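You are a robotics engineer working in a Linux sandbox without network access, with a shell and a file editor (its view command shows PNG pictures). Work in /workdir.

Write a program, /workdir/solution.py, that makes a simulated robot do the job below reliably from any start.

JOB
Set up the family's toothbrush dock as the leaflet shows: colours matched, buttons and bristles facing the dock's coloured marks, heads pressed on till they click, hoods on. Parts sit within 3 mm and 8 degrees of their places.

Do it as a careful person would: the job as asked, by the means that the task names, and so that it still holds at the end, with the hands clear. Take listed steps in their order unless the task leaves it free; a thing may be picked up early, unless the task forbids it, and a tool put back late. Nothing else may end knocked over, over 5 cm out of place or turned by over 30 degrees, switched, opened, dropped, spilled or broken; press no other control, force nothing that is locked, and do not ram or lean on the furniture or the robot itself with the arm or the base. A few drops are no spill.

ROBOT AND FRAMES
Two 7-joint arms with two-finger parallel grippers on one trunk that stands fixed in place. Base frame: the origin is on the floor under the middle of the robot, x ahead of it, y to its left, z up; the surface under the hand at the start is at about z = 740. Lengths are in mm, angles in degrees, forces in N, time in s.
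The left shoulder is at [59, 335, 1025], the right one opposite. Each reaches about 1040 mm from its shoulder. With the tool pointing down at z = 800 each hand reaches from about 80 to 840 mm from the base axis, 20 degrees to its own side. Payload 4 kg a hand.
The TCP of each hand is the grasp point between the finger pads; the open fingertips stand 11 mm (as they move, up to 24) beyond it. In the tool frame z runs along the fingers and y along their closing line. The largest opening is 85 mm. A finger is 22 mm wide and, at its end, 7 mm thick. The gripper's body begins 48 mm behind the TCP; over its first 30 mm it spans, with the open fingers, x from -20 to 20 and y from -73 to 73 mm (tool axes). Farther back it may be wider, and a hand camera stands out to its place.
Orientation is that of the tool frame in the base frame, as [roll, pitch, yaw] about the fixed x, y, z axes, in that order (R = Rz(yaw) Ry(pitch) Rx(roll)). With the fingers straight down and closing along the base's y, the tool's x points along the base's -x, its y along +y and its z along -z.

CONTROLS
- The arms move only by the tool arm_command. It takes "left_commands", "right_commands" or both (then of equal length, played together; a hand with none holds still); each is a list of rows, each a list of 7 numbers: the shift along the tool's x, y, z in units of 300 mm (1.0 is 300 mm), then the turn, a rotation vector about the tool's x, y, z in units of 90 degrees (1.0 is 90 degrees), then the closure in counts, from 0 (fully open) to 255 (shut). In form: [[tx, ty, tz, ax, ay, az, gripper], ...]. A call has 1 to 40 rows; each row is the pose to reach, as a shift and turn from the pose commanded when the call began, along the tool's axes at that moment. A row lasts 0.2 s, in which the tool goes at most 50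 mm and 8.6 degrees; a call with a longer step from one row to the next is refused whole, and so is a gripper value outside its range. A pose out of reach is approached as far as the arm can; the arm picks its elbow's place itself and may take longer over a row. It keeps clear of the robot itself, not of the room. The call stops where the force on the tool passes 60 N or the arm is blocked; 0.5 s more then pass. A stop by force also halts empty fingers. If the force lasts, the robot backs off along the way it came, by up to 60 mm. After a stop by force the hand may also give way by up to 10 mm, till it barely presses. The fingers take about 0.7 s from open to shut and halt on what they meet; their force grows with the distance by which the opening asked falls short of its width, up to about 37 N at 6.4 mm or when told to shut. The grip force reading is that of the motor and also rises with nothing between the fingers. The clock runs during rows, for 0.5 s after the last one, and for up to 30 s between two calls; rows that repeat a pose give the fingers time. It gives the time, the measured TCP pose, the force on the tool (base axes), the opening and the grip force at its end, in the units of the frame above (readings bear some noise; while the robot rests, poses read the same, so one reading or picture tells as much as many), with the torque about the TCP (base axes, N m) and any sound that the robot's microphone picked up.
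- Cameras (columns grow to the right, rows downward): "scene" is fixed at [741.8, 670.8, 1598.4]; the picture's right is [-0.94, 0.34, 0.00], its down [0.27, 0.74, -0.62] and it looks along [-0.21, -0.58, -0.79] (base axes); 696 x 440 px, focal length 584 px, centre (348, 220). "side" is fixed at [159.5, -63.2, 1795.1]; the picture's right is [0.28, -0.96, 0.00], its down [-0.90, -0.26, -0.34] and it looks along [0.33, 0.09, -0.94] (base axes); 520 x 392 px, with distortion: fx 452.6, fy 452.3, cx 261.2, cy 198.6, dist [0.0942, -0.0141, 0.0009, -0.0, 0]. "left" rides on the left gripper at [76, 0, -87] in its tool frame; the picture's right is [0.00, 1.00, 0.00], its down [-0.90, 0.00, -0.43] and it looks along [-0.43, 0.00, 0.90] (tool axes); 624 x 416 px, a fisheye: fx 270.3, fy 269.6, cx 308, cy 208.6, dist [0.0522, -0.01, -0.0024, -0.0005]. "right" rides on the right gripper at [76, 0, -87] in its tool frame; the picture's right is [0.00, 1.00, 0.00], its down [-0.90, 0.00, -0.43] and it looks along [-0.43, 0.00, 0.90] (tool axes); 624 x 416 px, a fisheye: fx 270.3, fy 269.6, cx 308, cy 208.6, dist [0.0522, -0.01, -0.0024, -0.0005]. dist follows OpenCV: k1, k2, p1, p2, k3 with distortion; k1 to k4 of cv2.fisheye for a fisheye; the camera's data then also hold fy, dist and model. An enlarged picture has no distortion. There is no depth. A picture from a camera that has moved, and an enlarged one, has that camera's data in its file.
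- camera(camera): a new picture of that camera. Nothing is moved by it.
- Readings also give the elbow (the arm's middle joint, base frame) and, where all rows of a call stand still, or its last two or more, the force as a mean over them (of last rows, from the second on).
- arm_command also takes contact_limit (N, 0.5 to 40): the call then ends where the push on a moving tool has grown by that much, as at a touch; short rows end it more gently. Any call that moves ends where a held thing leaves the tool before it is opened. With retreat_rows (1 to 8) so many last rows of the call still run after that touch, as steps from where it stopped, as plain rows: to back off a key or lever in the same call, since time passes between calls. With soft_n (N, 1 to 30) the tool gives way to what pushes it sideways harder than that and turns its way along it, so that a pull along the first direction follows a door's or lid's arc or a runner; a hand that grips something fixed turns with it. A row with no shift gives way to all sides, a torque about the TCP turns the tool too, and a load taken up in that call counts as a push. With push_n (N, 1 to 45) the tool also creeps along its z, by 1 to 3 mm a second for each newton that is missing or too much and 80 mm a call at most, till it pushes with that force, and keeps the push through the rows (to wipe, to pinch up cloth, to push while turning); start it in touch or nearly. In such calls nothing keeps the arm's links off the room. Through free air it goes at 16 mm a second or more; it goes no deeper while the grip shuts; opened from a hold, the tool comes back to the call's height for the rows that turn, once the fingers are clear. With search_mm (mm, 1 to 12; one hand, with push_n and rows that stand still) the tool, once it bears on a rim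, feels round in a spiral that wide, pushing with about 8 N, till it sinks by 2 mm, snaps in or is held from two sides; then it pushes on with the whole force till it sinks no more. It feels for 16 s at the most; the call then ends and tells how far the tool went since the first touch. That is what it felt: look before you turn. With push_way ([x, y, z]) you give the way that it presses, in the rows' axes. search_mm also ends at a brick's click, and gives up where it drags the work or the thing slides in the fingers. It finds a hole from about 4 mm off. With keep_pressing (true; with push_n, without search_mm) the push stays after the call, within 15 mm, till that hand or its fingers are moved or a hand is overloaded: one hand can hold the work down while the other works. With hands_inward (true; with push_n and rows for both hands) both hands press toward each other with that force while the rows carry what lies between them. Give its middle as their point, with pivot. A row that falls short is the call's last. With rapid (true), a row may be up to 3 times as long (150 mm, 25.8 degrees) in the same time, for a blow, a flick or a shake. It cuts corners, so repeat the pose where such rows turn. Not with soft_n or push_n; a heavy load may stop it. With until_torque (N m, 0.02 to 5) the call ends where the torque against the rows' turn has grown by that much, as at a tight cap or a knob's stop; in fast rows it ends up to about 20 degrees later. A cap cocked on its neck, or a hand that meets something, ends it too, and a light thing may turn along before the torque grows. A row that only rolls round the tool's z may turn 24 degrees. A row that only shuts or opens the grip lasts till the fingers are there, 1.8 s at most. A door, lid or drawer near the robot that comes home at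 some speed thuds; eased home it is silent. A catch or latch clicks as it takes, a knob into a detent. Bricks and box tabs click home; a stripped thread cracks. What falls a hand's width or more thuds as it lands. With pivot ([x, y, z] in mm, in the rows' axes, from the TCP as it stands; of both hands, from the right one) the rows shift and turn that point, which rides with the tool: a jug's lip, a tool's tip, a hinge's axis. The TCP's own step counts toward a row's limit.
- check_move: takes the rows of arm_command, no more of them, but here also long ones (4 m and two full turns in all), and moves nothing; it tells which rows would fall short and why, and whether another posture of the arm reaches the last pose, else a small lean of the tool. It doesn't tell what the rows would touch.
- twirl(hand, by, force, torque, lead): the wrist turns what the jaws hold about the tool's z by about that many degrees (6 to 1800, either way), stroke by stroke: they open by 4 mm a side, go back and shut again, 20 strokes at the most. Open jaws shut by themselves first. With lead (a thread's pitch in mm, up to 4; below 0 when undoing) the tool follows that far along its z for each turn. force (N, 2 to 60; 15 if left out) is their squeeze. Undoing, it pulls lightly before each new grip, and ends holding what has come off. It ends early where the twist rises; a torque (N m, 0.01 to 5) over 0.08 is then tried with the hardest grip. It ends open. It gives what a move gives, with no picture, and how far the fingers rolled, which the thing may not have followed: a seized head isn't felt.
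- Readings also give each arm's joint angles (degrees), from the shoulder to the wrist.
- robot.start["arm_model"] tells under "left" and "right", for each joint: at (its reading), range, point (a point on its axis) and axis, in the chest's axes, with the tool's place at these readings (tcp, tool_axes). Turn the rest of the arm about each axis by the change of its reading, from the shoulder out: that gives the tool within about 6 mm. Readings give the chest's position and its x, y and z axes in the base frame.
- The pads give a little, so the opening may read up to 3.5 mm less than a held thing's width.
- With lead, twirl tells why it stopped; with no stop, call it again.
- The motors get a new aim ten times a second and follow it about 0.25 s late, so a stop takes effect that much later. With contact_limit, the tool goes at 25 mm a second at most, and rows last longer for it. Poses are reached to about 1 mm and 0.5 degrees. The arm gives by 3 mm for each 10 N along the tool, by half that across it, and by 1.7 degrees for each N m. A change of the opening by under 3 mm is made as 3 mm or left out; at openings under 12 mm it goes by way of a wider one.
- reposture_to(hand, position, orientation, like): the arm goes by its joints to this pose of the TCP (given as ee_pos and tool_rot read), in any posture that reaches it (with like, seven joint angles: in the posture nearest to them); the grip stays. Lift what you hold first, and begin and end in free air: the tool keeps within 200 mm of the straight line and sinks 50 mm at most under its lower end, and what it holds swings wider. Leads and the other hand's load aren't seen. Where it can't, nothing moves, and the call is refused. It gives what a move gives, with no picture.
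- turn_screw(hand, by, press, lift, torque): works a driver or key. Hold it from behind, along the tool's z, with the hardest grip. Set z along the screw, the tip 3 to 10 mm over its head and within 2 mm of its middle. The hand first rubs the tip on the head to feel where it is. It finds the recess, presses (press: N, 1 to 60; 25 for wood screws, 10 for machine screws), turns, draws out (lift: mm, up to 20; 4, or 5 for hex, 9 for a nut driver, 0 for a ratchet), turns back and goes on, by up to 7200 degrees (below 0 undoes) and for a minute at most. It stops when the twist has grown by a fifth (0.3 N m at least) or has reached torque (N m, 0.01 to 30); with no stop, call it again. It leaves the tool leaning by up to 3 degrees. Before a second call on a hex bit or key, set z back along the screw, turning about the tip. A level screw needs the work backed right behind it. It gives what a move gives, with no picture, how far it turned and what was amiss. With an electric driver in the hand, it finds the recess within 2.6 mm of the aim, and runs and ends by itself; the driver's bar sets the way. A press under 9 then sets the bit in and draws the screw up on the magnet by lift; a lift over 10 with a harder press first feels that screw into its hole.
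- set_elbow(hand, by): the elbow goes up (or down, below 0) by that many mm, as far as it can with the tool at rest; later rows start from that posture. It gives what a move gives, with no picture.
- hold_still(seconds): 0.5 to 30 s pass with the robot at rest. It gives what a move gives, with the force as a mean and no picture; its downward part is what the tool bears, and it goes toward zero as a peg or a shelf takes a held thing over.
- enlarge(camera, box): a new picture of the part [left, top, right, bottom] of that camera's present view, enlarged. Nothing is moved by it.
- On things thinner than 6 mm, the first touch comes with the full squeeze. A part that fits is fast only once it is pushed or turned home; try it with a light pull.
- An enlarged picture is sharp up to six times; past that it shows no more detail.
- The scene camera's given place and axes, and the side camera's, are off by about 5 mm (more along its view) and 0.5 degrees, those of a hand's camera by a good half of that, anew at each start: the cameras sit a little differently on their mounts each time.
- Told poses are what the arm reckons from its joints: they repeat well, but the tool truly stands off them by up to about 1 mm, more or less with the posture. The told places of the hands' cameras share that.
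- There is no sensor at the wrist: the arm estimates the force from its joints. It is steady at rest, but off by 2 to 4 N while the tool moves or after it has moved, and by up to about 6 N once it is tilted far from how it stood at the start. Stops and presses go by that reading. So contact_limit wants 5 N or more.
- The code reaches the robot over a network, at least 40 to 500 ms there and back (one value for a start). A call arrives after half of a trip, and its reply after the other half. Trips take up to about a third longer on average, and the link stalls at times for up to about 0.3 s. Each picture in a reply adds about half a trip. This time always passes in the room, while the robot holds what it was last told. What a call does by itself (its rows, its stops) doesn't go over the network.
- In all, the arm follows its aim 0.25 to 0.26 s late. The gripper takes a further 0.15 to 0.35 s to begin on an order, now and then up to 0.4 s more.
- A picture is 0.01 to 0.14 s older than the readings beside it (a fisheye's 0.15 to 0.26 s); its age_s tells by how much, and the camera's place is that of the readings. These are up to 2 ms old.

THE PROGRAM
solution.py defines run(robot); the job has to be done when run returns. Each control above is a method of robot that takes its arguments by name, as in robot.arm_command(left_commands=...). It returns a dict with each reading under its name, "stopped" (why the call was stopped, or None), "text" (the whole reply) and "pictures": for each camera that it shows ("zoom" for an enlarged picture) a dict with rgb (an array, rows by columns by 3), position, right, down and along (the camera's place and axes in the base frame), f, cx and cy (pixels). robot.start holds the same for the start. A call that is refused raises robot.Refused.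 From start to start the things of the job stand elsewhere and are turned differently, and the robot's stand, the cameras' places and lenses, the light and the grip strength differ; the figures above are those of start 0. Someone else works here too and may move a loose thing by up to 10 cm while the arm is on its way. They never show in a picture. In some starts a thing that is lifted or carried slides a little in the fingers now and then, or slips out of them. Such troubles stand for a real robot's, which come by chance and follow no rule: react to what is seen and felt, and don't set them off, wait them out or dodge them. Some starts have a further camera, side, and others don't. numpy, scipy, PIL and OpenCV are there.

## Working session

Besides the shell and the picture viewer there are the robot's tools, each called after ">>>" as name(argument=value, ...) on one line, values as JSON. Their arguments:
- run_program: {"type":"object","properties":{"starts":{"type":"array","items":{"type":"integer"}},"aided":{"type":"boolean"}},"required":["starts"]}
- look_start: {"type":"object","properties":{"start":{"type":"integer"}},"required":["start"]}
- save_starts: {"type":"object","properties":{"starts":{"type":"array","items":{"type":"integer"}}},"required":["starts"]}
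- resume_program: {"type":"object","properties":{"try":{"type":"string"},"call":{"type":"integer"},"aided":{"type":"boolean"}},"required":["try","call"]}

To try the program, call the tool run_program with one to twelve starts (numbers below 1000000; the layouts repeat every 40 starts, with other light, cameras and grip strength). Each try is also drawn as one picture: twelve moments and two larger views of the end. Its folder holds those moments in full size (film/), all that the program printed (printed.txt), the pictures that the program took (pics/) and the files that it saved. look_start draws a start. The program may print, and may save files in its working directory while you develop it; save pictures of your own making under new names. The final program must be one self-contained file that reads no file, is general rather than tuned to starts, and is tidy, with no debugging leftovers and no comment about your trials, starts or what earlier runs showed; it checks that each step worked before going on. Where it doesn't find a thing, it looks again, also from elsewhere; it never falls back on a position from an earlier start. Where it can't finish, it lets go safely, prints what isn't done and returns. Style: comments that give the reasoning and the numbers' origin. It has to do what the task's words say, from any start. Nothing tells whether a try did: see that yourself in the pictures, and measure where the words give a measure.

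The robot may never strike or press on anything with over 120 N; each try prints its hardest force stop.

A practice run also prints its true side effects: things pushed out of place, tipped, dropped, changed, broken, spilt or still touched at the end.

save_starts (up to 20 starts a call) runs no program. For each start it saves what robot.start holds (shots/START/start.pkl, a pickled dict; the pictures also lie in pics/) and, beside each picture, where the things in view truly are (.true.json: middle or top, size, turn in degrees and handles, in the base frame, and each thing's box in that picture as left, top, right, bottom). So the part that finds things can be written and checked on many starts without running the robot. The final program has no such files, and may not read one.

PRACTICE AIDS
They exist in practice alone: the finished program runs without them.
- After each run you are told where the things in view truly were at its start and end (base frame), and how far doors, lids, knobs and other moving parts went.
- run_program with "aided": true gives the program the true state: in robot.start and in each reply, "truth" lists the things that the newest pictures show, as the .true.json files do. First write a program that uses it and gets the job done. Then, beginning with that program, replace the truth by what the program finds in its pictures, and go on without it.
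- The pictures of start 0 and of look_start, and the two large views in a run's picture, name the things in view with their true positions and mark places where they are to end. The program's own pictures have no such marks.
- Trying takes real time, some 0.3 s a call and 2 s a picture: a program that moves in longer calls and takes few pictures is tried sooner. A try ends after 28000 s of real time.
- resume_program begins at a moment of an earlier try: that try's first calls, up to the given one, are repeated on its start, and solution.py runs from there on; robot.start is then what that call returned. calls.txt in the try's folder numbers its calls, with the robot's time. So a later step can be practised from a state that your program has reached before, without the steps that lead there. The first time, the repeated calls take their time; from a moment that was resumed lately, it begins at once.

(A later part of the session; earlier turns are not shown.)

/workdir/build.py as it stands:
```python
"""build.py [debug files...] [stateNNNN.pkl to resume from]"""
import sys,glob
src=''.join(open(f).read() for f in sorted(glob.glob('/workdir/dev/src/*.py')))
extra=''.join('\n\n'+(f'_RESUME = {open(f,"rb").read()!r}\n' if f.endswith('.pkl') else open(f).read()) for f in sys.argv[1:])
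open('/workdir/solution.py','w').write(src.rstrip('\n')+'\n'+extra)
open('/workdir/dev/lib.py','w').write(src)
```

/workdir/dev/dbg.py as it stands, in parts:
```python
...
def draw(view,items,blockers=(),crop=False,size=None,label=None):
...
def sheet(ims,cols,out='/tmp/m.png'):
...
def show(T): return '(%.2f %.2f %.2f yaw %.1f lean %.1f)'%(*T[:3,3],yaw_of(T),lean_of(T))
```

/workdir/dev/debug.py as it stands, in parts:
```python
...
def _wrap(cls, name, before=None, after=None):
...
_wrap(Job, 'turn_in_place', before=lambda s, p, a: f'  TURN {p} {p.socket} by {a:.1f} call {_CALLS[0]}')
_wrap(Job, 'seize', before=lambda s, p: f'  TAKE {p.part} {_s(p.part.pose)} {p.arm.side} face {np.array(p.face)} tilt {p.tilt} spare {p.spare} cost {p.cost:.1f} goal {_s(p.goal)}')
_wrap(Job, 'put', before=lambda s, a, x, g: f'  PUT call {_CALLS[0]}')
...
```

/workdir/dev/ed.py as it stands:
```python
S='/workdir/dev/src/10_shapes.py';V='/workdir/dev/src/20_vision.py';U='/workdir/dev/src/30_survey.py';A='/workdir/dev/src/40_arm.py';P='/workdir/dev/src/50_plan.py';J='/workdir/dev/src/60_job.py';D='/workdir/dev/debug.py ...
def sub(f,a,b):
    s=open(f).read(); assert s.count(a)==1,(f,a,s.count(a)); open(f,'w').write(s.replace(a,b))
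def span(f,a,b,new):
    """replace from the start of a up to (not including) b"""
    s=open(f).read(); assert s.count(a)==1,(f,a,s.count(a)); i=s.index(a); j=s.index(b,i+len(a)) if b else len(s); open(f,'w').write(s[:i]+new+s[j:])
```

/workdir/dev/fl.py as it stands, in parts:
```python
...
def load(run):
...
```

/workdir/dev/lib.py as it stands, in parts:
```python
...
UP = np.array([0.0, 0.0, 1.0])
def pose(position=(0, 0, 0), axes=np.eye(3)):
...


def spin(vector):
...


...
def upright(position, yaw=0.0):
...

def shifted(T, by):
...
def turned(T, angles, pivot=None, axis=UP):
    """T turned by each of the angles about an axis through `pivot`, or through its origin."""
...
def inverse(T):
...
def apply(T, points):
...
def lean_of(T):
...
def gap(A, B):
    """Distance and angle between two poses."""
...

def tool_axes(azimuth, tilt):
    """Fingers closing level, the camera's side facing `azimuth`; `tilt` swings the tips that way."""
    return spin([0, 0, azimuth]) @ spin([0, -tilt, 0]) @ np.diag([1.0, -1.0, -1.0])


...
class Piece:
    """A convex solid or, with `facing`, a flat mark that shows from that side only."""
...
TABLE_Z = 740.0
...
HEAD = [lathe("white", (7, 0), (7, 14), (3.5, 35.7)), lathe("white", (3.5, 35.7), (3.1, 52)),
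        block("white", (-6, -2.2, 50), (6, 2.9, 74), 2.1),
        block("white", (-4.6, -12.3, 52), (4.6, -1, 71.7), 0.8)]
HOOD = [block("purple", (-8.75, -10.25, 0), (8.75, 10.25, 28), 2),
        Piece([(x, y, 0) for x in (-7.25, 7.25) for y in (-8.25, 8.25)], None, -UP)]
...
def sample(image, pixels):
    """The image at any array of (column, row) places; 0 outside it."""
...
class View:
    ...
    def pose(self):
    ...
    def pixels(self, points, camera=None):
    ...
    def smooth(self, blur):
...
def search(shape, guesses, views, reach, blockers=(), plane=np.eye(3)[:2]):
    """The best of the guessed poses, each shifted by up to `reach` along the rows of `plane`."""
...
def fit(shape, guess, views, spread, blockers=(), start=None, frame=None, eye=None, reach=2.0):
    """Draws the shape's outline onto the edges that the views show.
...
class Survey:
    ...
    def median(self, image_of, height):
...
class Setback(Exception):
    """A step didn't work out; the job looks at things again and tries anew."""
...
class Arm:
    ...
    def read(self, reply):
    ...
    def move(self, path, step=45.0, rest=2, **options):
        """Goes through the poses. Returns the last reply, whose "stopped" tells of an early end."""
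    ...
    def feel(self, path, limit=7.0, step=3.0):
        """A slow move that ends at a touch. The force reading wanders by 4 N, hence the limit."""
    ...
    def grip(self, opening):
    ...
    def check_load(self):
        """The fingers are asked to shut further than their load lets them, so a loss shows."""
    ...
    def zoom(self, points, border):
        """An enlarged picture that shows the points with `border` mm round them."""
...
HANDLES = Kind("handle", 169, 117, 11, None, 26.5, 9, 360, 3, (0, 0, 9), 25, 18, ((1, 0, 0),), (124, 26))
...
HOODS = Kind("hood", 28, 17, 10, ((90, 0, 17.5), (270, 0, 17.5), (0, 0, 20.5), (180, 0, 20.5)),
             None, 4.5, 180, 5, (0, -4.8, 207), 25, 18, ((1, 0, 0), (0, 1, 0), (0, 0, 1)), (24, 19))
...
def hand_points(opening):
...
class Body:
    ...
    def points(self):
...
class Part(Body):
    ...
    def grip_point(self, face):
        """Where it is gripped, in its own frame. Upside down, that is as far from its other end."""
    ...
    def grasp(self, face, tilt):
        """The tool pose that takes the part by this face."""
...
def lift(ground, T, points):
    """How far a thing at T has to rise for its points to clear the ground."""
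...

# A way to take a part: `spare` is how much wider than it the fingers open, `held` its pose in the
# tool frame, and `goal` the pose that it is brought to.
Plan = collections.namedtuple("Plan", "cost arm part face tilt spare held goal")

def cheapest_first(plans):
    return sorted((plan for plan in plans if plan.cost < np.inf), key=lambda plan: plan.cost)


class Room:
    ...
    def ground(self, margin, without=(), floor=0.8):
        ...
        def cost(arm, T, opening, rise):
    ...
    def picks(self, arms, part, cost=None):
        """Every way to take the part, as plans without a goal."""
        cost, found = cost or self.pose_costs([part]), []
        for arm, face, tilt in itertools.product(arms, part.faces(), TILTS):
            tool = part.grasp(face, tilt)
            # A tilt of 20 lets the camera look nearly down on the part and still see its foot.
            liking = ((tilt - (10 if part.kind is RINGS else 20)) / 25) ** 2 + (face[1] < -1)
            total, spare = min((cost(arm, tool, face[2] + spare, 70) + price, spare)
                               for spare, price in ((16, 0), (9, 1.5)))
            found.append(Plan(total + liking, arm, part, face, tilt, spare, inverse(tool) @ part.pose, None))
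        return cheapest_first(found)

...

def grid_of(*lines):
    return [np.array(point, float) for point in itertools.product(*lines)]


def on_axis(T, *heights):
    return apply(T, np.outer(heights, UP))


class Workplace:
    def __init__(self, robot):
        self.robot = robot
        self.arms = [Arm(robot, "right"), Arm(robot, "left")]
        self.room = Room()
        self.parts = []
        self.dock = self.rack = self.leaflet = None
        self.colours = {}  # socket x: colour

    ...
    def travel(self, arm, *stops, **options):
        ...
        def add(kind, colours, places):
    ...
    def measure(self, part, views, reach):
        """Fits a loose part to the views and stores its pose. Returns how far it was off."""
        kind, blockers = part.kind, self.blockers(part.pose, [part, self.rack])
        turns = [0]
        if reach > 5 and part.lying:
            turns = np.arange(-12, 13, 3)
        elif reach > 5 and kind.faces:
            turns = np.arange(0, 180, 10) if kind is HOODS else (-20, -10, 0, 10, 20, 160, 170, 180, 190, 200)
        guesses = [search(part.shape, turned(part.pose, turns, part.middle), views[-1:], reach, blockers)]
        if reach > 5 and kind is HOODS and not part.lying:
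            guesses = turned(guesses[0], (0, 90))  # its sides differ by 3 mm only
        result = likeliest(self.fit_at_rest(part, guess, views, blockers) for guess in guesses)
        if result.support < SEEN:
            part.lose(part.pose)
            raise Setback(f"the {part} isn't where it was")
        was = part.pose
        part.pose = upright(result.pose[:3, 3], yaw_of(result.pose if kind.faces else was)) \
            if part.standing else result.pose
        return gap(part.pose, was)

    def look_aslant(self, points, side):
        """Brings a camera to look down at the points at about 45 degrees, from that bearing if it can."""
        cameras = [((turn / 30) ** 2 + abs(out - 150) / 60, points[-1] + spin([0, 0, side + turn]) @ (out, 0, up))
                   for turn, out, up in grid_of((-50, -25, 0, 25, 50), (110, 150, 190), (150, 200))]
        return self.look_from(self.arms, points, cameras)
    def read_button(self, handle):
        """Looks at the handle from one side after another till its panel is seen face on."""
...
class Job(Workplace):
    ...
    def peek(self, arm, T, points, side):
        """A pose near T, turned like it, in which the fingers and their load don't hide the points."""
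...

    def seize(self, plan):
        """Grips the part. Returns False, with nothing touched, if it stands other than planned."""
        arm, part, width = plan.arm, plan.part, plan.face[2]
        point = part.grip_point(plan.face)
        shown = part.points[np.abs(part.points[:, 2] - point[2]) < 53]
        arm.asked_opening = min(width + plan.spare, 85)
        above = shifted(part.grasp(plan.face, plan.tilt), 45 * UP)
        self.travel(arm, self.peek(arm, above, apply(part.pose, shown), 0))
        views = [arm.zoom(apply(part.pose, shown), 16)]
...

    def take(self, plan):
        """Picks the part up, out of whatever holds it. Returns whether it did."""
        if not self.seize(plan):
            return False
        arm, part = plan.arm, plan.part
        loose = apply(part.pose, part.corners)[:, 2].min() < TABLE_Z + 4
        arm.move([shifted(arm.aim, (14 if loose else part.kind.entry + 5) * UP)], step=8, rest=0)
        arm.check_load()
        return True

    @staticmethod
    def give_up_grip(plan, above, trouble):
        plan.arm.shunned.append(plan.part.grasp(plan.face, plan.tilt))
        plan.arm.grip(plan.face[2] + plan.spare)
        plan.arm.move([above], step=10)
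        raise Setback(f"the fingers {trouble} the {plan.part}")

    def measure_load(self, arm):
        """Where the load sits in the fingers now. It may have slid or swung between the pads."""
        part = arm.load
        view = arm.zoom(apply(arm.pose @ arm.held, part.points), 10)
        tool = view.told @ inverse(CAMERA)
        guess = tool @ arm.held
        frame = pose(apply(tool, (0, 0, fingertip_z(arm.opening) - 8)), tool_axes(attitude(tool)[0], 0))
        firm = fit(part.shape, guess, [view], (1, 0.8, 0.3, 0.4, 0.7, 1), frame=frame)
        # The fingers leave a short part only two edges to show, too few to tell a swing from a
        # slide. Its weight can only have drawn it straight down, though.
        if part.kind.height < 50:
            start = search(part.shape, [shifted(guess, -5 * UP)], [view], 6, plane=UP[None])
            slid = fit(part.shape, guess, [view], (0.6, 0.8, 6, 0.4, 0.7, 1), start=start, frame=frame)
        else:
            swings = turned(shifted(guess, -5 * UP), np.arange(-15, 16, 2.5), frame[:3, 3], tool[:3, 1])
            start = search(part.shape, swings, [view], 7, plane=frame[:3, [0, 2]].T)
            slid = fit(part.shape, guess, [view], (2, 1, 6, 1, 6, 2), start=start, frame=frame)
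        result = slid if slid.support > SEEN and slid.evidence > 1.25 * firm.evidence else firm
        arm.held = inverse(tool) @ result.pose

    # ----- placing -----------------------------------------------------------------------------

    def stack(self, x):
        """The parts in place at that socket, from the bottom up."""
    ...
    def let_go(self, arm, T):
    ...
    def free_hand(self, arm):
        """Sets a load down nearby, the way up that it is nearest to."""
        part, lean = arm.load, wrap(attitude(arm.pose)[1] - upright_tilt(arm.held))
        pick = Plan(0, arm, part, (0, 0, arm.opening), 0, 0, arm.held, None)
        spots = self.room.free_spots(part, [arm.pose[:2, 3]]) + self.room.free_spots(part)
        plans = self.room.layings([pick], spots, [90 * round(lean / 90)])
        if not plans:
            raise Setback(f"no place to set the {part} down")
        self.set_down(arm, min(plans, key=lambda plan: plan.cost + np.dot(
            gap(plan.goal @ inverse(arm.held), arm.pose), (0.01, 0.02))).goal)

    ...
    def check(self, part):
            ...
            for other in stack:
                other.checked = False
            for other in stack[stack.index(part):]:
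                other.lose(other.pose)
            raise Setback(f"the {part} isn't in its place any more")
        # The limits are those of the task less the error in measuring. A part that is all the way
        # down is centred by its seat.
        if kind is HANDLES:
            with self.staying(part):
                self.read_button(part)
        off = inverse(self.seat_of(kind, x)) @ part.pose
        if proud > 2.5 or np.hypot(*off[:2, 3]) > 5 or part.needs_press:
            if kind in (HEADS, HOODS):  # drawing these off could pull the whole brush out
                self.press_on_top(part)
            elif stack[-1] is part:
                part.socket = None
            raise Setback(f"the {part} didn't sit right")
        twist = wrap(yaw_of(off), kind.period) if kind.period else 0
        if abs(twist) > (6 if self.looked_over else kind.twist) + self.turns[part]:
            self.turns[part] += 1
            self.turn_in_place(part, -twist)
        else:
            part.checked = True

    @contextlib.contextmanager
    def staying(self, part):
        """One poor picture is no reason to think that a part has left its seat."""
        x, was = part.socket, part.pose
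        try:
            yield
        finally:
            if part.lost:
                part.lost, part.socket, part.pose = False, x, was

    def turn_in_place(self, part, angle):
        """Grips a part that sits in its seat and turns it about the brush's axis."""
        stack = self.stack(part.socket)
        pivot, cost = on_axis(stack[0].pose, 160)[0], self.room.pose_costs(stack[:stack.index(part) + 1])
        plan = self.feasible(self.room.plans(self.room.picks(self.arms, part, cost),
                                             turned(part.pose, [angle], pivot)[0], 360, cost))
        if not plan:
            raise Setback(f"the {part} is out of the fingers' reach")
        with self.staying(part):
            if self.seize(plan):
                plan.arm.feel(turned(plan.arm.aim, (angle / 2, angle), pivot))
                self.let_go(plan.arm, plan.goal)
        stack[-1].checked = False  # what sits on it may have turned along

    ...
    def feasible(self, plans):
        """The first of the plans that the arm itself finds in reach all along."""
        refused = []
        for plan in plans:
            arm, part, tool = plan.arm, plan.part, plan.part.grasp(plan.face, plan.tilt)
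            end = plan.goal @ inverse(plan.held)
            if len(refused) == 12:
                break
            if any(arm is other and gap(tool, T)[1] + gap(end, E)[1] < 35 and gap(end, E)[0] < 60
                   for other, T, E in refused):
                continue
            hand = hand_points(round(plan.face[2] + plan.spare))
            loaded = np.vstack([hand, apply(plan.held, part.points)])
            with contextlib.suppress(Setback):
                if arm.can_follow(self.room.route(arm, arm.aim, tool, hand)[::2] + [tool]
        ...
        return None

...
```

View /tmp/m.png

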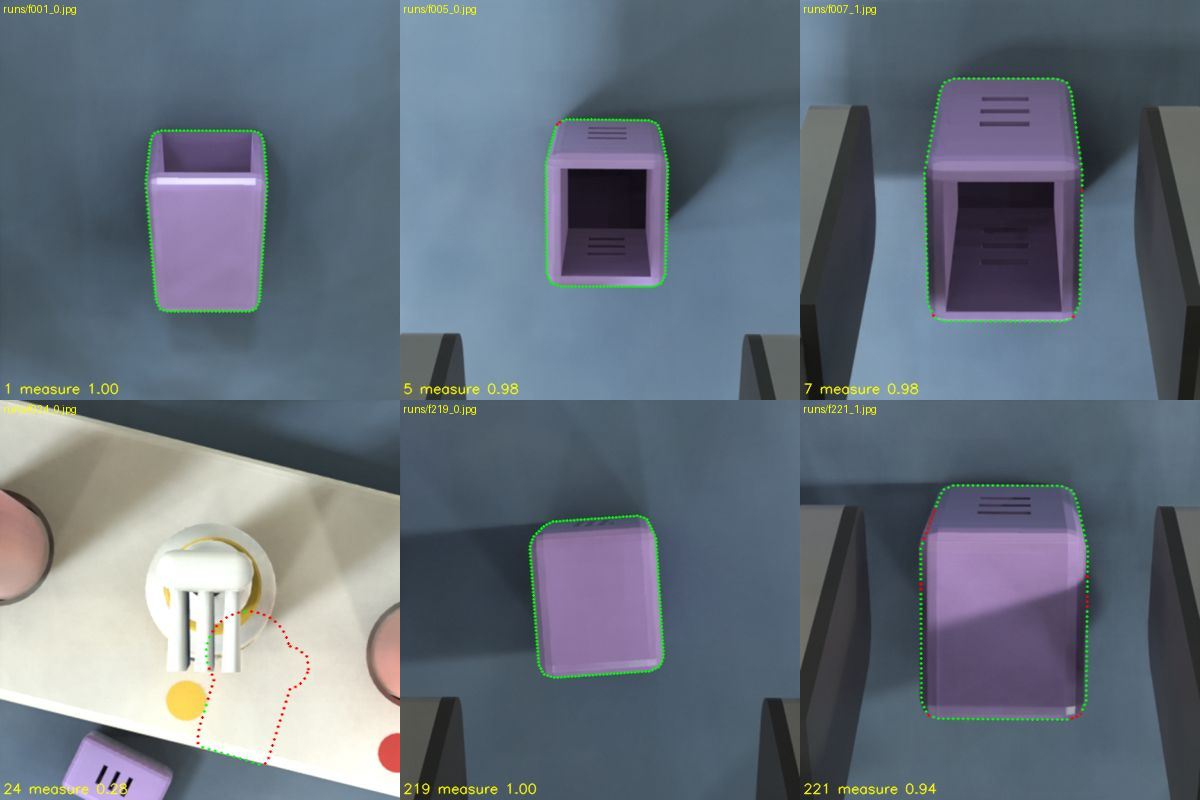

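```bash
cd /workdir/dev && cat > t.py <<'E'
from fl import *
g=load('020_start4'); h=load('017_start4')
flip=lambda T: T@pose((0,0,28),spin([0,180,0]))
def hood(a,b,z=0): return [HOOD[0],Piece([(x,y,z) for x in (-a,a) for y in (-b,b)],None,-UP)]
for i in (1,2,5,7):
    d=g(i); T=flip(d['pose'])
    print(i,[(a,b,round(fit(hood(a,b),T,d['views'],(1,1,.5,1,1,2)).evidence)) for a in (6.4,6.8,7.25,7.7) for b in (8.25,8.7)], round(fit(HOOD,d['pose'],d['views'],(1,1,.5,1,1,2)).evidence))
ids=[i for i,d in enumerate(h.raw) if d and d['who']=='identify' and d['shape'][0][1]=='purple']
for i in ids:
    d=h(i)
    if d['support']>0.7:
        print(i,show(d['pose']),round(d['support'],2),[[round(fit(hood(a,8.25),T,d['views'],(1,1,.5,1,1,2),d['blockers']).evidence) for T in (d['pose'],flip(d['pose']))] for a in (6.6,7.25)])
d=h(ids[-5]); d=h([i for i in ids if h.raw[i]['support']>0.7][-1])
sheet([draw(v,[(hood(6.6,8.25),T)],crop=True,size=300) for T in (d['pose'],flip(d['pose'])) for v in d['views']],3)
E
python3 t.py
```

```text
1 [(6.4, 8.25, 71), (6.4, 8.7, 73), (6.8, 8.25, 86), (6.8, 8.7, 86), (7.25, 8.25, 87), (7.25, 8.7, 86), (7.7, 8.25, 72), (7.7, 8.7, 74)] 67
2 [(6.4, 8.25, 129), (6.4, 8.7, 114), (6.8, 8.25, 151), (6.8, 8.7, 135), (7.25, 8.25, 154), (7.25, 8.7, 133), (7.7, 8.25, 115), (7.7, 8.7, 104)] 114
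5 [(6.4, 8.25, 66), (6.4, 8.7, 61), (6.8, 8.25, 52), (6.8, 8.7, 38), (7.25, 8.25, 45), (7.25, 8.7, 43), (7.7, 8.25, 64), (7.7, 8.7, 61)] 48
7 [(6.4, 8.25, 143), (6.4, 8.7, 118), (6.8, 8.25, 134), (6.8, 8.7, 110), (7.25, 8.25, 96), (7.25, 8.7, 67), (7.7, 8.25, 147), (7.7, 8.7, 123)] 84
234 (548.25 132.62 747.66 yaw -5.1 lean 89.1) 0.72 [[62, 70], [62, 65]]
235 (552.51 160.40 750.67 yaw 168.7 lean 91.2) 0.92 [[142, 133], [141, 133]]
236 (546.98 132.94 750.13 yaw -11.5 lean 89.2) 0.98 [[133, 141], [133, 143]]
244 (620.37 223.09 774.07 yaw 91.9 lean 0.1) 0.76 [[108, 32], [108, 29]]
245 (620.37 223.09 774.07 yaw -88.1 lean 0.1) 0.76 [[108, 32], [108, 29]]
259 (697.16 263.71 748.64 yaw 19.8 lean 90.1) 0.74 [[137, 142], [128, 147]]
260 (705.30 236.93 748.50 yaw 25.4 lean 89.6) 0.79 [[143, 138], [147, 127]]
```

View /tmp/m.png

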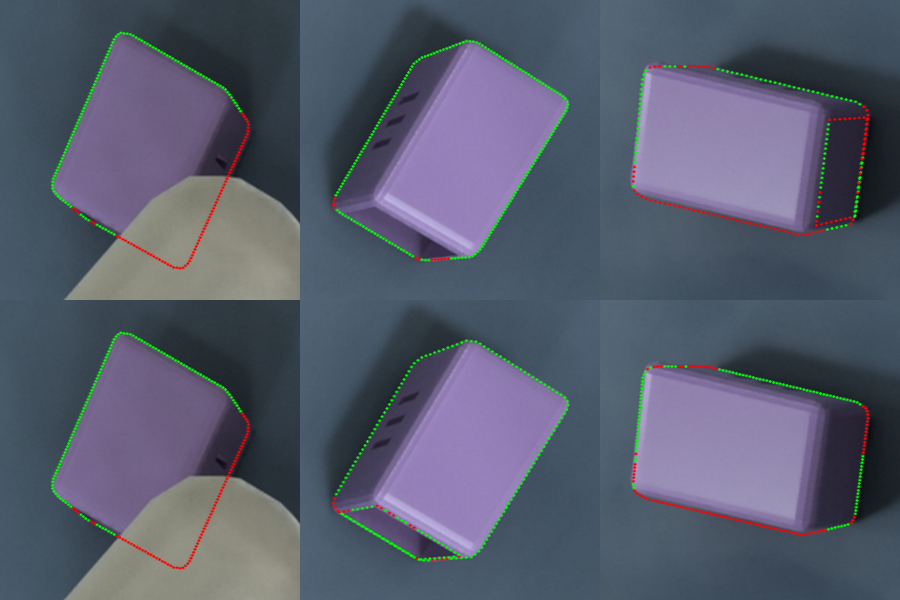

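```bash
cd /workdir/dev && cat > t.py <<'E'
from fl import *
def ratio(v,T):
    inner=apply(T,np.array(list(itertools.product(np.linspace(-5,5,6),np.linspace(-6.5,6.5,8),[28]))))
    rim=apply(T,np.array(list(itertools.product(np.linspace(-5,5,6),(-9,9),[27.8]))))
    a,b=(sample(v.smooth(1),v.pixels(p)).sum(-1) for p in (inner,rim))
    return np.round([np.percentile(a,25)/np.median(b),np.percentile(a,15)/np.percentile(a,85)],2)
for run in '014_start0','016_start2','017_start4','020_start4':
    g=load(run); out=[]
    for i,d in enumerate(g.raw):
        if d and d['who'] in('measure','identify') and d['shape'][0][1]=='purple' and d['support']>0.75 and lean_of(d['pose'])<20:
            d=g(i); out+=[f"{i}:{ratio(v,d['pose'])}" for v in d['views'][-1:]]
    print(run,*out)
E
python3 t.py
```

```text
014_start0 100:[1.04 0.87] 102:[0.99 0.96] 104:[1.12 0.92] 108:[0.95 0.98] 110:[0.96 0.98] 112:[0.87 0.86] 116:[1.01 0.96] 118:[1.16 0.92] 120:[1.1  0.88] 122:[1.36 0.51] 126:[0.99 0.97] 128:[0.64 0.64]
016_start2
017_start4 219:[0.98 0.97] 221:[0.65 0.58] 228:[0.95 0.96] 230:[0.74 0.74] 239:[1.05 0.97] 241:[1.04 0.96] 243:[1.18 0.88] 244:[0.83 0.93] 245:[0.83 0.93] 252:[1.  0.9] 254:[0.98 0.88] 256:[0.84 0.9 ]
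020_start4 5:[0.16 0.38] 7:[0.27 0.58] 40:[0.17 0.47] 42:[0.22 0.35] 75:[0.17 0.38] 77:[0.37 0.43] 110:[0.17 0.36]
```

```bash
cd /workdir && python3 - <<'E'
import sys; sys.path.insert(0,'dev')
from ed import *
span(J,'''    def seize(self, plan):''','''    def measure_load(self, arm):''','''    def take(self, plan):
        """Picks the part up. Returns False, with nothing touched, if it stands other than planned."""
        arm, part = plan.arm, plan.part
        shown = part.points[np.abs(part.points[:, 2] - part.grip_point(plan.face)[2]) < 53]
        arm.asked_opening = plan.opening
        self.travel(arm, self.peek(arm, shifted(plan.tool, 45 * UP), apply(part.pose, shown), 0))
        views = [arm.zoom(apply(part.pose, shown), 16)]
        shift, turn = self.measure(part, views, 14)
        if part.kind is HANDLES and shift > 3:
            part.yaw_known = False
        if shift > 5 or turn > 7 or (part.standing and not part.yaw_known):
            return False
        for _ in range(3):
            self.reach_for(plan)
            self.measure(part, views + [arm.zoom(apply(part.pose, shown), 8)], 4)
            if gap(arm.pose, plan.tool)[0] < 1.6:
                break
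        self.close_on(plan)
        loose = apply(part.pose, part.corners)[:, 2].min() < TABLE_Z + 4
        arm.move([shifted(arm.aim, (14 if loose else part.kind.entry + 5) * UP)], step=8, rest=0)
        arm.check_load()
        return True

    def over(self, plan):
        """The pose over the grip in which the fingers are clear of the part."""
        rise = lift(self.room.ground(4), plan.tool, hand_points(round(plan.face[2] / 2)))
        return shifted(plan.tool, max(rise, 25) * UP)

    def reach_for(self, plan):
        arm = plan.arm
        if gap(arm.pose, plan.tool)[0] > 12:
            self.travel(arm, self.over(plan), margin=4)
        if arm.feel([plan.tool], step=5)["stopped"] and gap(arm.pose, plan.tool)[0] > 2.5:
            self.give_up_grip(plan, "met something on their way to")

    def close_on(self, plan):
        arm, part, width = plan.arm, plan.part, plan.face[2]
        held, point = inverse(arm.pose) @ part.pose, part.grip_point(plan.face)
        arm.grip(width - part.kind.squeeze)
        if abs(arm.opening - width) > 2.2:
            self.give_up_grip(plan, "didn't close well on")
        # Closing draws the part to the middle and squares its faces to the pads.
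        axes = (inverse(plan.tool) @ part.pose if part.kind.faces else held)[:3, :3]
        arm.held = pose(apply(held, point) * (1, 0, 1), axes) @ pose(-point)
        arm.load, part.gripped_at = part, arm.opening

    def give_up_grip(self, plan, trouble):
        plan.arm.shunned.append(plan.tool)
        plan.arm.grip(plan.opening)
        plan.arm.move([self.over(plan)], step=10)
        raise Setback(f"the fingers {trouble} the {plan.part}")

''')
span(J,'''    @contextlib.contextmanager
    def staying''','''    def turn_in_place''','')
sub(J,'''            with self.staying(part):
                self.read_button(part)
''','''            try:
                self.read_button(part)
            finally:  # it has just been seen there, so one poor picture doesn't make it lost
                part.lost, part.socket = False, x
''')
sub(J,'''        with self.staying(part):
            if self.seize(plan):
                plan.arm.feel(turned(plan.arm.aim, (angle / 2, angle), pivot))
                self.let_go(plan.arm, plan.goal)
''','''        plan.arm.asked_opening = plan.opening
        self.travel(plan.arm, shifted(self.over(plan), 15 * UP))
        self.reach_for(plan)
        self.close_on(plan)
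        plan.arm.feel(turned(plan.arm.aim, (angle / 2, angle), pivot))
        self.let_go(plan.arm, plan.goal)
''')
sub(J,"arm, part, tool = plan.arm, plan.part, plan.part.grasp(plan.face, plan.tilt)","arm, part, tool = plan.arm, plan.part, plan.tool")
sub(J,"hand = hand_points(round(plan.face[2] + plan.spare))","hand = hand_points(round(plan.opening))")
sub(J,"pick = Plan(0, arm, part, (0, 0, arm.opening), 0, 0, arm.held, None)","pick = Plan(0, arm, part, (0, 0, arm.opening), 0, arm.opening, arm.held, None)")
span(P,'''# A way to take a part: `spare`''','''def cheapest_first''','''class Plan(collections.namedtuple("Plan", "cost arm part face tilt opening held goal")):
    """A way to take a part: `held` is its pose in the tool frame, `goal` the pose that it is brought to."""

    @property
    def tool(self):
        return self.part.grasp(self.face, self.tilt)


''')
sub(P,'''            total, spare = min((cost(arm, tool, face[2] + spare, 70) + price, spare)
                               for spare, price in ((16, 0), (9, 1.5)))
            found.append(Plan(total + liking, arm, part, face, tilt, spare, inverse(tool) @ part.pose, None))''',
'''            total, opening = min((cost(arm, tool, face[2] + spare, 70) + price, face[2] + spare)
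                                 for spare, price in ((16, 0), (9, 1.5)))
            found.append(Plan(total + liking, arm, part, face, tilt, opening, inverse(tool) @ part.pose, None))''')
sub(J,'''            if part.standing else result.pose
        return gap(part.pose, was)
''','''            if part.standing else result.pose
        # Which end of a hood is open shows surely only when it stands on one of them.
        if reach > 5 and kind is HOODS and not part.lying \\
                and looks_hollow(views[-1], upright(part.middle, part.heading)) == part.standing:
            part.pose = turned(part.pose, [180], part.middle, part.pose[:3, 0])[0]
        return gap(part.pose, was)
''')
open(V,'a').write('''
def looks_hollow(view, middle):
    """Whether the hood round this upright pose has its open end up."""
    inside, rim = (sample(view.smooth(1), view.pixels(apply(middle, grid_of(range(-5, 6, 2), ys, [14])))).sum(-1)
                   for ys in (range(-6, 7, 2), (-9, 9)))
    # Its inside is a fifth as bright as its rim; a shadow on a flat top leaves two thirds.
    return np.percentile(inside, 25) < 0.45 * np.median(rim)

''')
span(J,'''def grid_of(*lines):''','''class Workplace''','')
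sub(H,'''def tool_axes(''','''def grid_of(*lines):
    return [np.array(point, float) for point in itertools.product(*lines)]


def on_axis(T, *heights):
    return apply(T, np.outer(heights, UP))


def tool_axes(''')
sub(D,"_wrap(Job, 'seize', before","_wrap(Job, 'take', before")
sub(D,"spare {p.spare}","open {p.opening}")
E
sed -i 's/grep -E "off |TURN"/XX/' sm; tail -c 900 dev/src/20_vision.py; grep -n spare dev/src/*.py; python3 build.py dev/debug.py runs/017_start4/state1047.pkl; cat > lint.py <<'E'
"""names that are used but never defined, and defined but never used"""
import ast,builtins,sys,re
src=open('/workdir/dev/lib.py').read(); t=ast.parse(src)
defined=set(dir(builtins)); used=set(); attrs=set(); funcs=set()
for n in ast.walk(t):
    if isinstance(n,(ast.FunctionDef,ast.ClassDef)): defined.add(n.name); funcs.add(n.name)
    elif isinstance(n,ast.Name): (used if isinstance(n.ctx,ast.Load) else defined).add(n.id)
    elif isinstance(n,ast.arg): defined.add(n.arg)
    elif isinstance(n,ast.alias): defined.add((n.asname or n.name).split('.')[0])
    elif isinstance(n,ast.ExceptHandler) and n.name: defined.add(n.name)
    elif isinstance(n,ast.Attribute) and isinstance(n.ctx,ast.Load): attrs.add(n.attr)
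print('undefined',used-defined); print('unused',defined-used-attrs-set(dir(builtins))-{'_','run','__init__','__str__'})
print('self attrs unknown',{a for a in re.findall(r'self\.(\w+)\(',src) if a not in funcs})
print('long lines',[i+1 for i,l in enumerate(src.split('\n')) if len(l)>120])
E
python3 lint.py
```

```text
5, like).reshape(len(turns), -1).mean(axis=1)

    # A highlight runs the whole length of the body, while the panel has paint above and below it.
    bare = painted([55, 60, 65, 115, 119]) - painted([73, 79, 84, 90, 94, 107])
    towards = unit((apply(inverse(T), view.pose[:3, 3]) * (1, 1, 0)))
    score = ndimage.uniform_filter1d(bare * (outward @ towards > 0.2), 13, mode="wrap")  # 39 degrees wide
    return turns[score.argmax()] if score.max() > 0.35 else None



def looks_hollow(view, middle):
    """Whether the hood round this upright pose has its open end up."""
    inside, rim = (sample(view.smooth(1), view.pixels(apply(middle, grid_of(range(-5, 6, 2), ys, [14])))).sum(-1)
                   for ys in (range(-6, 7, 2), (-9, 9)))
    # Its inside is a fifth as bright as its rim; a shadow on a flat top leaves two thirds.
    return np.percentile(inside, 25) < 0.45 * np.median(rim)

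dev/src/50_plan.py:267:            total, opening = min((cost(arm, tool, face[2] + spare, 70) + price, face[2] + spare)
dev/src/50_plan.py:268:                                 for spare, price in ((16, 0), (9, 1.5)))
undefined set()
unused set()
self attrs unknown set()
long lines [1223, 1229]
```

>>> resume_program(try="017_start4", call=1049, aided=true)

```text
start 4: the program ran to its end; ended at 2754 s after 324 calls; force stops 0; side effects: none; picture: runs/021_start4/film.png
truly, at the start (base frame, mm): toothbrush dock middle [607.0, 118.0, 757.0], turned -89.0 degrees; rinsing beaker middle [742.0, 115.0, 780.0], turned 44.0 degrees; teal toothbrush handle middle [682.0, 335.0, 825.0], turned -91.0 degrees; teal collar ring middle [388.0, -77.0, 744.0], turned -152.0 degrees; bristle hood middle [522.0, 77.0, 754.0], turned 18.0 degrees; pink toothbrush handle middle [635.0, 443.0, 825.0], turned -147.0 degrees; pink collar ring middle [405.0, 210.0, 744.0], turned -67.0 degrees; bristle hood middle [693.0, -58.0, 754.0], turned 172.0 degrees; yellow toothbrush handle middle [473.0, 267.0, 825.0], turned -43.0 degrees; yellow collar ring middle [475.0, -22.0, 744.0], turned 15.0 degrees; bristle hood middle [655.0, -161.0, 754.0], turned -19.0 degrees; red toothbrush handle middle [570.0, 350.0, 825.0], turned -112.0 degrees; red collar ring middle [530.0, 141.0, 744.0], turned 39.0 degrees; bristle hood middle [601.0, -171.0, 754.0], turned 34.0 degrees; toothbrush head middle [518.0, -148.0, 793.0], turned -104.0 degrees; toothbrush head middle [506.0, -196.0, 793.0], turned -104.0 degrees
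truly, at the end (base frame, mm): toothbrush dock middle [607.0, 118.0, 757.0], turned -89.0 degrees; rinsing beaker middle [608.0, 1.0, 802.0], turned -15.0 degrees; teal toothbrush handle middle [605.0, 253.0, 833.0], turned -84.0 degrees; bristle hood middle [558.0, 98.0, 750.0], turned -179.0 degrees; pink toothbrush handle middle [606.0, 193.0, 833.0], turned -85.0 degrees; pink collar ring middle [606.0, 193.0, 893.0], turned 141.0 degrees; bristle hood middle [601.0, 193.0, 961.0], turned -86.0 degrees; yellow toothbrush handle middle [606.0, 134.0, 833.0], turned -99.0 degrees; yellow collar ring middle [606.0, 133.0, 893.0], turned -130.0 degrees; bristle hood middle [621.0, 223.0, 788.0], turned -89.0 degrees; red toothbrush handle middle [608.0, 73.0, 833.0], turned -89.0 degrees; red collar ring middle [608.0, 73.0, 893.0], turned -10.0 degrees; bristle hood middle [603.0, 74.0, 961.0], turned 89.0 degrees; toothbrush head middle [603.0, 193.0, 935.0], turned -88.0 degrees; toothbrush head middle [603.0, 253.0, 935.0], turned -90.0 degrees; toothbrush head middle [603.0, 134.0, 935.0], turned -90.0 degrees
Setback: the hood slipped out of the fingers.
Setback: the left hand didn't get where it was sent.
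Setback: the left hand didn't get where it was sent.
Setback: a head has turned.
Setback: the hood is out of the fingers' reach.
Setback: the hood is out of the fingers' reach.
Setback: the hood is out of the fingers' reach.
Setback: the hood is out of the fingers' reach.
Setback: the hood is out of the fingers' reach.
Setback: the hood is out of the fingers' reach.
Not done: yellow's hood, teal's hood.
```

```bash
cd /workdir && ./sm 021_start4; grep -E "^   off " runs/021_start4/log.txt | cut -c1-100
```

```text
== 021_start4
 SETDOWN (737 249 740 y-77.5 l0) #11
!! the hood slipped out of the fingers #13
 suspects [(0.98, [710, 232, 740])]
 FOUND hood (709.7 245.6 750.4 y-86.9 l92)
 SETDOWN (619.4 -190.5 750.4 y-75 l90) #46
 SETDOWN (623 -204 740 y-16.1 l0) #67
!! the left hand didn't get where it was sent #86
!! the left hand didn't get where it was sent #88
 SETDOWN (403.4 -118.5 757.2 y-75 l90) #97
 SETDOWN (623 -204 740 y-165 l0) #115
!! a head has turned #140
 SETDOWN (476 -0 740 y-75 l0) #140
 TURN head -15 by -11.9 #150
 DRAG hood [620.4 223.1 802.1] #187
!! the hood is out of the fingers' reach #187
 DRAG hood [549. 149.1 760.7] #187
 suspects [(0.82, [553, 145, 740])]
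 FOUND hood (549.5 131.9 750.3 y77.8 l89.6)
 DRAG hood [620.4 223.1 802.1] #211
!! the hood is out of the fingers' reach #211
 DRAG hood [554.4 147.5 760.6] #211
 suspects [(0.74, [550, 97, 740])]
 FOUND hood (551.5 83.8 749.9 y98.7 l89.6)
 DRAG hood [620.4 223.1 802.1] #239
!! the hood is out of the fingers' reach #239
 DRAG hood [550.5 100.1 760.3] #239
 suspects [(0.79, [553, 99, 740])]
 FOUND hood (555.5 84.3 749.8 y98.8 l89.9)
 DRAG hood [620.4 223.1 802.1] #266
!! the hood is out of the fingers' reach #266
 DRAG hood [554.5 100.7 760. ] #266
 suspects [(0.84, [555, 98, 740])]
 FOUND hood (553.8 110.7 749.9 y-83.6 l91.4)
 DRAG hood [620.4 223.1 802.1] #294
!! the hood is out of the fingers' reach #294
 DRAG hood [554. 98.8 759.9] #294
 suspects [(0.83, [557, 98, 740])]
 FOUND hood (557.6 84.3 750 y91.4 l89.4)
 DRAG hood [620.4 223.1 802.1] #321
!! the hood is out of the fingers' reach #321
END calls 322
END calls 322 real 685
   off 0.2 (-0.6 -1.1 0.4 y11.9 l0.0)
   off 0.6 (-1.0 -1.7 1.2 y-0.1 l0.0)
   off 0.5 (-0.1 -1.4 0.3 y3.1 l0.0)
```

```bash
cd /workdir && f=runs/021_start4/log.txt; sed -n '/DRAG hood \[549/,$p' $f | grep -E " drag |truth|DRAG" | cut -c1-130 | head -36; grep -B3 "didn't get" $f | cut -c1-170; grep -B6 -m1 "slipped" $f | cut -c1-170
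cd dev; cat > t.py <<'E'
from fl import *
h=load('017_start4'); d=h(201)
for a in range(-16,17,4):
    r=fit(HEAD,search(HEAD,turned(d['guess'],[a]),d['views'],1,d['blockers']),d['views'],d['spread'],d['blockers']); print(a,show(r.pose),round(r.support,2),round(r.evidence))
E
python3 t.py
```

```text
  DRAG hood [549.  149.1 760.7] call 187
      #190 l drag (540.8 140.4 813.5 az-135 t-10) e[-0.3 -0.8 -0. ] w0.0 F[-1.5  0.1  0. ] J[ -1  52 -49  93  56  61  65]
      #191 l drag (541.4 140.7 785.3 az-135 t-10) e[ 0.3 -0.5 17.4] w0.0 F[-1.2 -0.8  1.2] J[  0  54 -47  94  59  58  64] STOP the
        truth bristle hood [553 146 750] y167 t90
      #192 l drag (471.5 141.4 783.1 az-135 t-10) e[0.1 0.7 0.3] w0.0 F[-1.3 -1.1 -0.4] J[  2  50 -46 107  61  52  53]
      #193 l drag (470.7 141.9 822.7 az-135 t-10) e[-0.7  1.  -0.2] w0.0 F[-2.3 -1.2 -0.7] J[  0  46 -50 105  56  56  57]
  DRAG hood [620.4 223.1 802.1] call 211
  DRAG hood [554.4 147.5 760.6] call 211
      #216 r drag (539.7 147.6 813.4 az-180 t-20) e[0.3 0.1 2.1] w0.0 F[-2.9  1.5  1.1] J[ 43  56 -19  68  41  52 104]
      #217 r drag (540.3 147.8 785.8 az-180 t-20) e[ 0.9  0.3 20.1] w0.0 F[-3.1 -1.1  1. ] J[ 43  58 -18  69  42  49 102] STOP the
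        truth bristle hood [550  97 750] y-171 t90
      #218 r drag (472.2 129.6 783.3 az-180 t-20) e[-0.5 -0.1  0. ] w0.0 F[-2.5 -0.2  0.4] J[ 47  52 -16  83  44  44  92]
      #219 r drag (472.6 129.7 823.4 az-180 t-20) e[0.1 0.  0.1] w0.0 F[-1.5  2.3 -0.4] J[ 46  49 -18  81  42  48  95]
  DRAG hood [620.4 223.1 802.1] call 239
  DRAG hood [550.5 100.1 760.3] call 239
      #243 r drag (541.7 99.5 814.0 az180 t-20) e[-0.4 -0.6  0.7] w0.0 F[-1.2  2.9  2.4] J[ 37  52 -22  77  46  48 101]
      #244 r drag (542.6 100.8 787.5 az-180 t-20) e[ 0.5  0.7 19.5] w0.0 F[-2.6  0.9  1.4] J[ 38  54 -21  78  48  45  99] STOP the
        truth bristle hood [554  98 750] y-171 t90
      #245 r drag (472.3 100.4 784.9 az-180 t-20) e[-0.3 -0.4 -0.1] w0.0 F[-0.5  0.7  0.7] J[ 43  50 -19  89  50  41  88]
      #246 r drag (472.4 100.5 825.0 az-180 t-20) e[-0.1 -0.2  0. ] w0.0 F[-2.4 -0.2 -0.5] J[ 42  46 -21  87  47  46  92]
  DRAG hood [620.4 223.1 802.1] call 266
  DRAG hood [554.5 100.7 760. ] call 266
      #270 r drag (545.1 106.3 813.1 az150 t-10) e[0.3 0.  0.2] w0.0 F[-1.9  0.2  0.1] J[ 37  59 -22  58  32  66  88]
        truth bristle hood [554  99 751] y-171 t93
      #271 r drag (544.5 107.5 786.1 az150 t-10) e[-0.3  1.2 18.2] w0.0 F[-1.2  0.2  0.8] J[ 38  61 -22  59  33  63  86] STOP the 
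        truth bristle hood [556  97 750] y-174 t90
      #272 r drag (475.0 106.0 784.0 az150 t-10) e[ 0.5 -1.5  0.4] w0.0 F[-1.6  1.4  0.1] J[ 41  56 -21  72  33  57  78]
      #273 r drag (475.5 104.6 784.5 az150 t-10) e[ 0.5 -1.4  0.5] w0.0 F[-1.   1.7  0.1] J[ 41  56 -21  72  33  58  78]
      #274 r drag (475.3 104.8 824.7 az150 t-10) e[ 0.1 -0.7  0.5] w0.0 F[-1.9  0.3  0.9] J[ 40  53 -22  70  32  63  80]
  DRAG hood [620.4 223.1 802.1] call 294
  DRAG hood [554.   98.8 759.9] call 294
      #298 r drag (543.5 101.9 813.5 az165 t-10) e[0.3 0.2 0.7] w0.0 F[-1.8  0.2 -0.3] J[ 34  58 -26  63  35  62 100]
      #299 r drag (543.6 102.6 785.4 az165 t-10) e[ 0.4  0.9 17.5] w0.0 F[-1.1  0.9  2.2] J[ 34  60 -25  64  36  59  99] STOP the 
        truth bristle hood [558  98 750] y-179 t90
      #300 r drag (473.4 102.3 783.2 az165 t-10) e[-0.2 -0.3  0.3] w0.0 F[-0.6  1.2  1.3] J[ 38  54 -24  77  37  53  90]
      #301 r drag (473.2 102.1 822.8 az165 t-10) e[-0.3 -0.4 -0.2] w0.0 F[-0.6  1.1 -0.4] J[ 37  51 -26  76  35  57  92]
    fit22 measure (623.2 -204.5 768.4 y-16.4 l180.0)>(623.2 -204.3 768.7 y-16.4 l180.0) s=0.63 e=34
    fit23 measure (623.2 -204.5 768.4 y73.6 l180.0)>(622.8 -203.9 768.4 y73.7 l180.0) s=0.37 e=-5
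      #86 l reach_for (630.4 -196.2 811.4 az-106 t54) e[ 4.4 -1.7 15.3] w33.7 F[ 0.7 -0.1 -1.1] J[ 10  90 -76  35  25  62  80]
!! SETBACK the left hand didn't get where it was sent call 86
FILL hood -135.0 call 86 real 153
  TAKE hood (623.2 -204.3 768.7 y-16.4 l180.0) right face [90.   0.  17.5] tilt 54 open 33.5 cost 8.6 goal (403.4 -118.5 757.2 y-75.0 l90.0)
      #88 l park (402.4 480.6 1024.0 az-0 t-1) e[ 2.4  0.6 -6. ] w33.7 F[-0.5 -0.2 -0.6] J[-58  16 -45  97  12  73  11]
!! SETBACK the left hand didn't get where it was sent call 88
      #10 l grip (698.2 260.3 767.3 az107 t-30) e w20.5 F[-0.4  0.4 -0.2] J[-20  62 -26  71  -9  45 -92]
      #11 l take (698.3 260.0 781.2 az107 t-30) e[ 0.1 -0.1 -0.2] w20.5 F[ 0.1  0.7 -1.5] J[-21  62 -28  71  -8  46 -94]
  SETDOWN (737.0 249.0 740.0 y-77.5 l0.0) call 11
        truth bristle hood [701 250 763] y109 t90
        truth bristle hood [711 232 750] y-177 t90
      #13 l set_down (698.7 260.3 884.7 az107 t-30) e[-34.2  -7.4  90.7] w16.5 F[-0.8  0.1 -0.5] J[-20  53 -27  67 -10  57 -97] STOP the held thing left the tool; the com
!! SETBACK the hood slipped out of the fingers call 13
-16 (605.07 134.18 899.46 yaw -103.3 lean 0.2) 0.74 46
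-12 (605.08 134.17 899.43 yaw -103.3 lean 0.2) 0.74 47
-8 (604.84 134.24 899.99 yaw -91.1 lean 0.4) 0.88 67
-4 (604.84 134.25 900.00 yaw -90.9 lean 0.4) 0.89 68
0 (604.51 134.40 900.67 yaw -90.7 lean 0.6) 0.89 68
4 (604.84 134.25 900.00 yaw -90.6 lean 0.4) 0.89 69
8 (605.08 134.14 899.52 yaw -90.5 lean 0.4) 0.89 69
12 (605.07 134.14 899.53 yaw -90.4 lean 0.4) 0.88 67
16 (605.08 134.14 899.51 yaw -90.3 lean 0.4) 0.89 68
```

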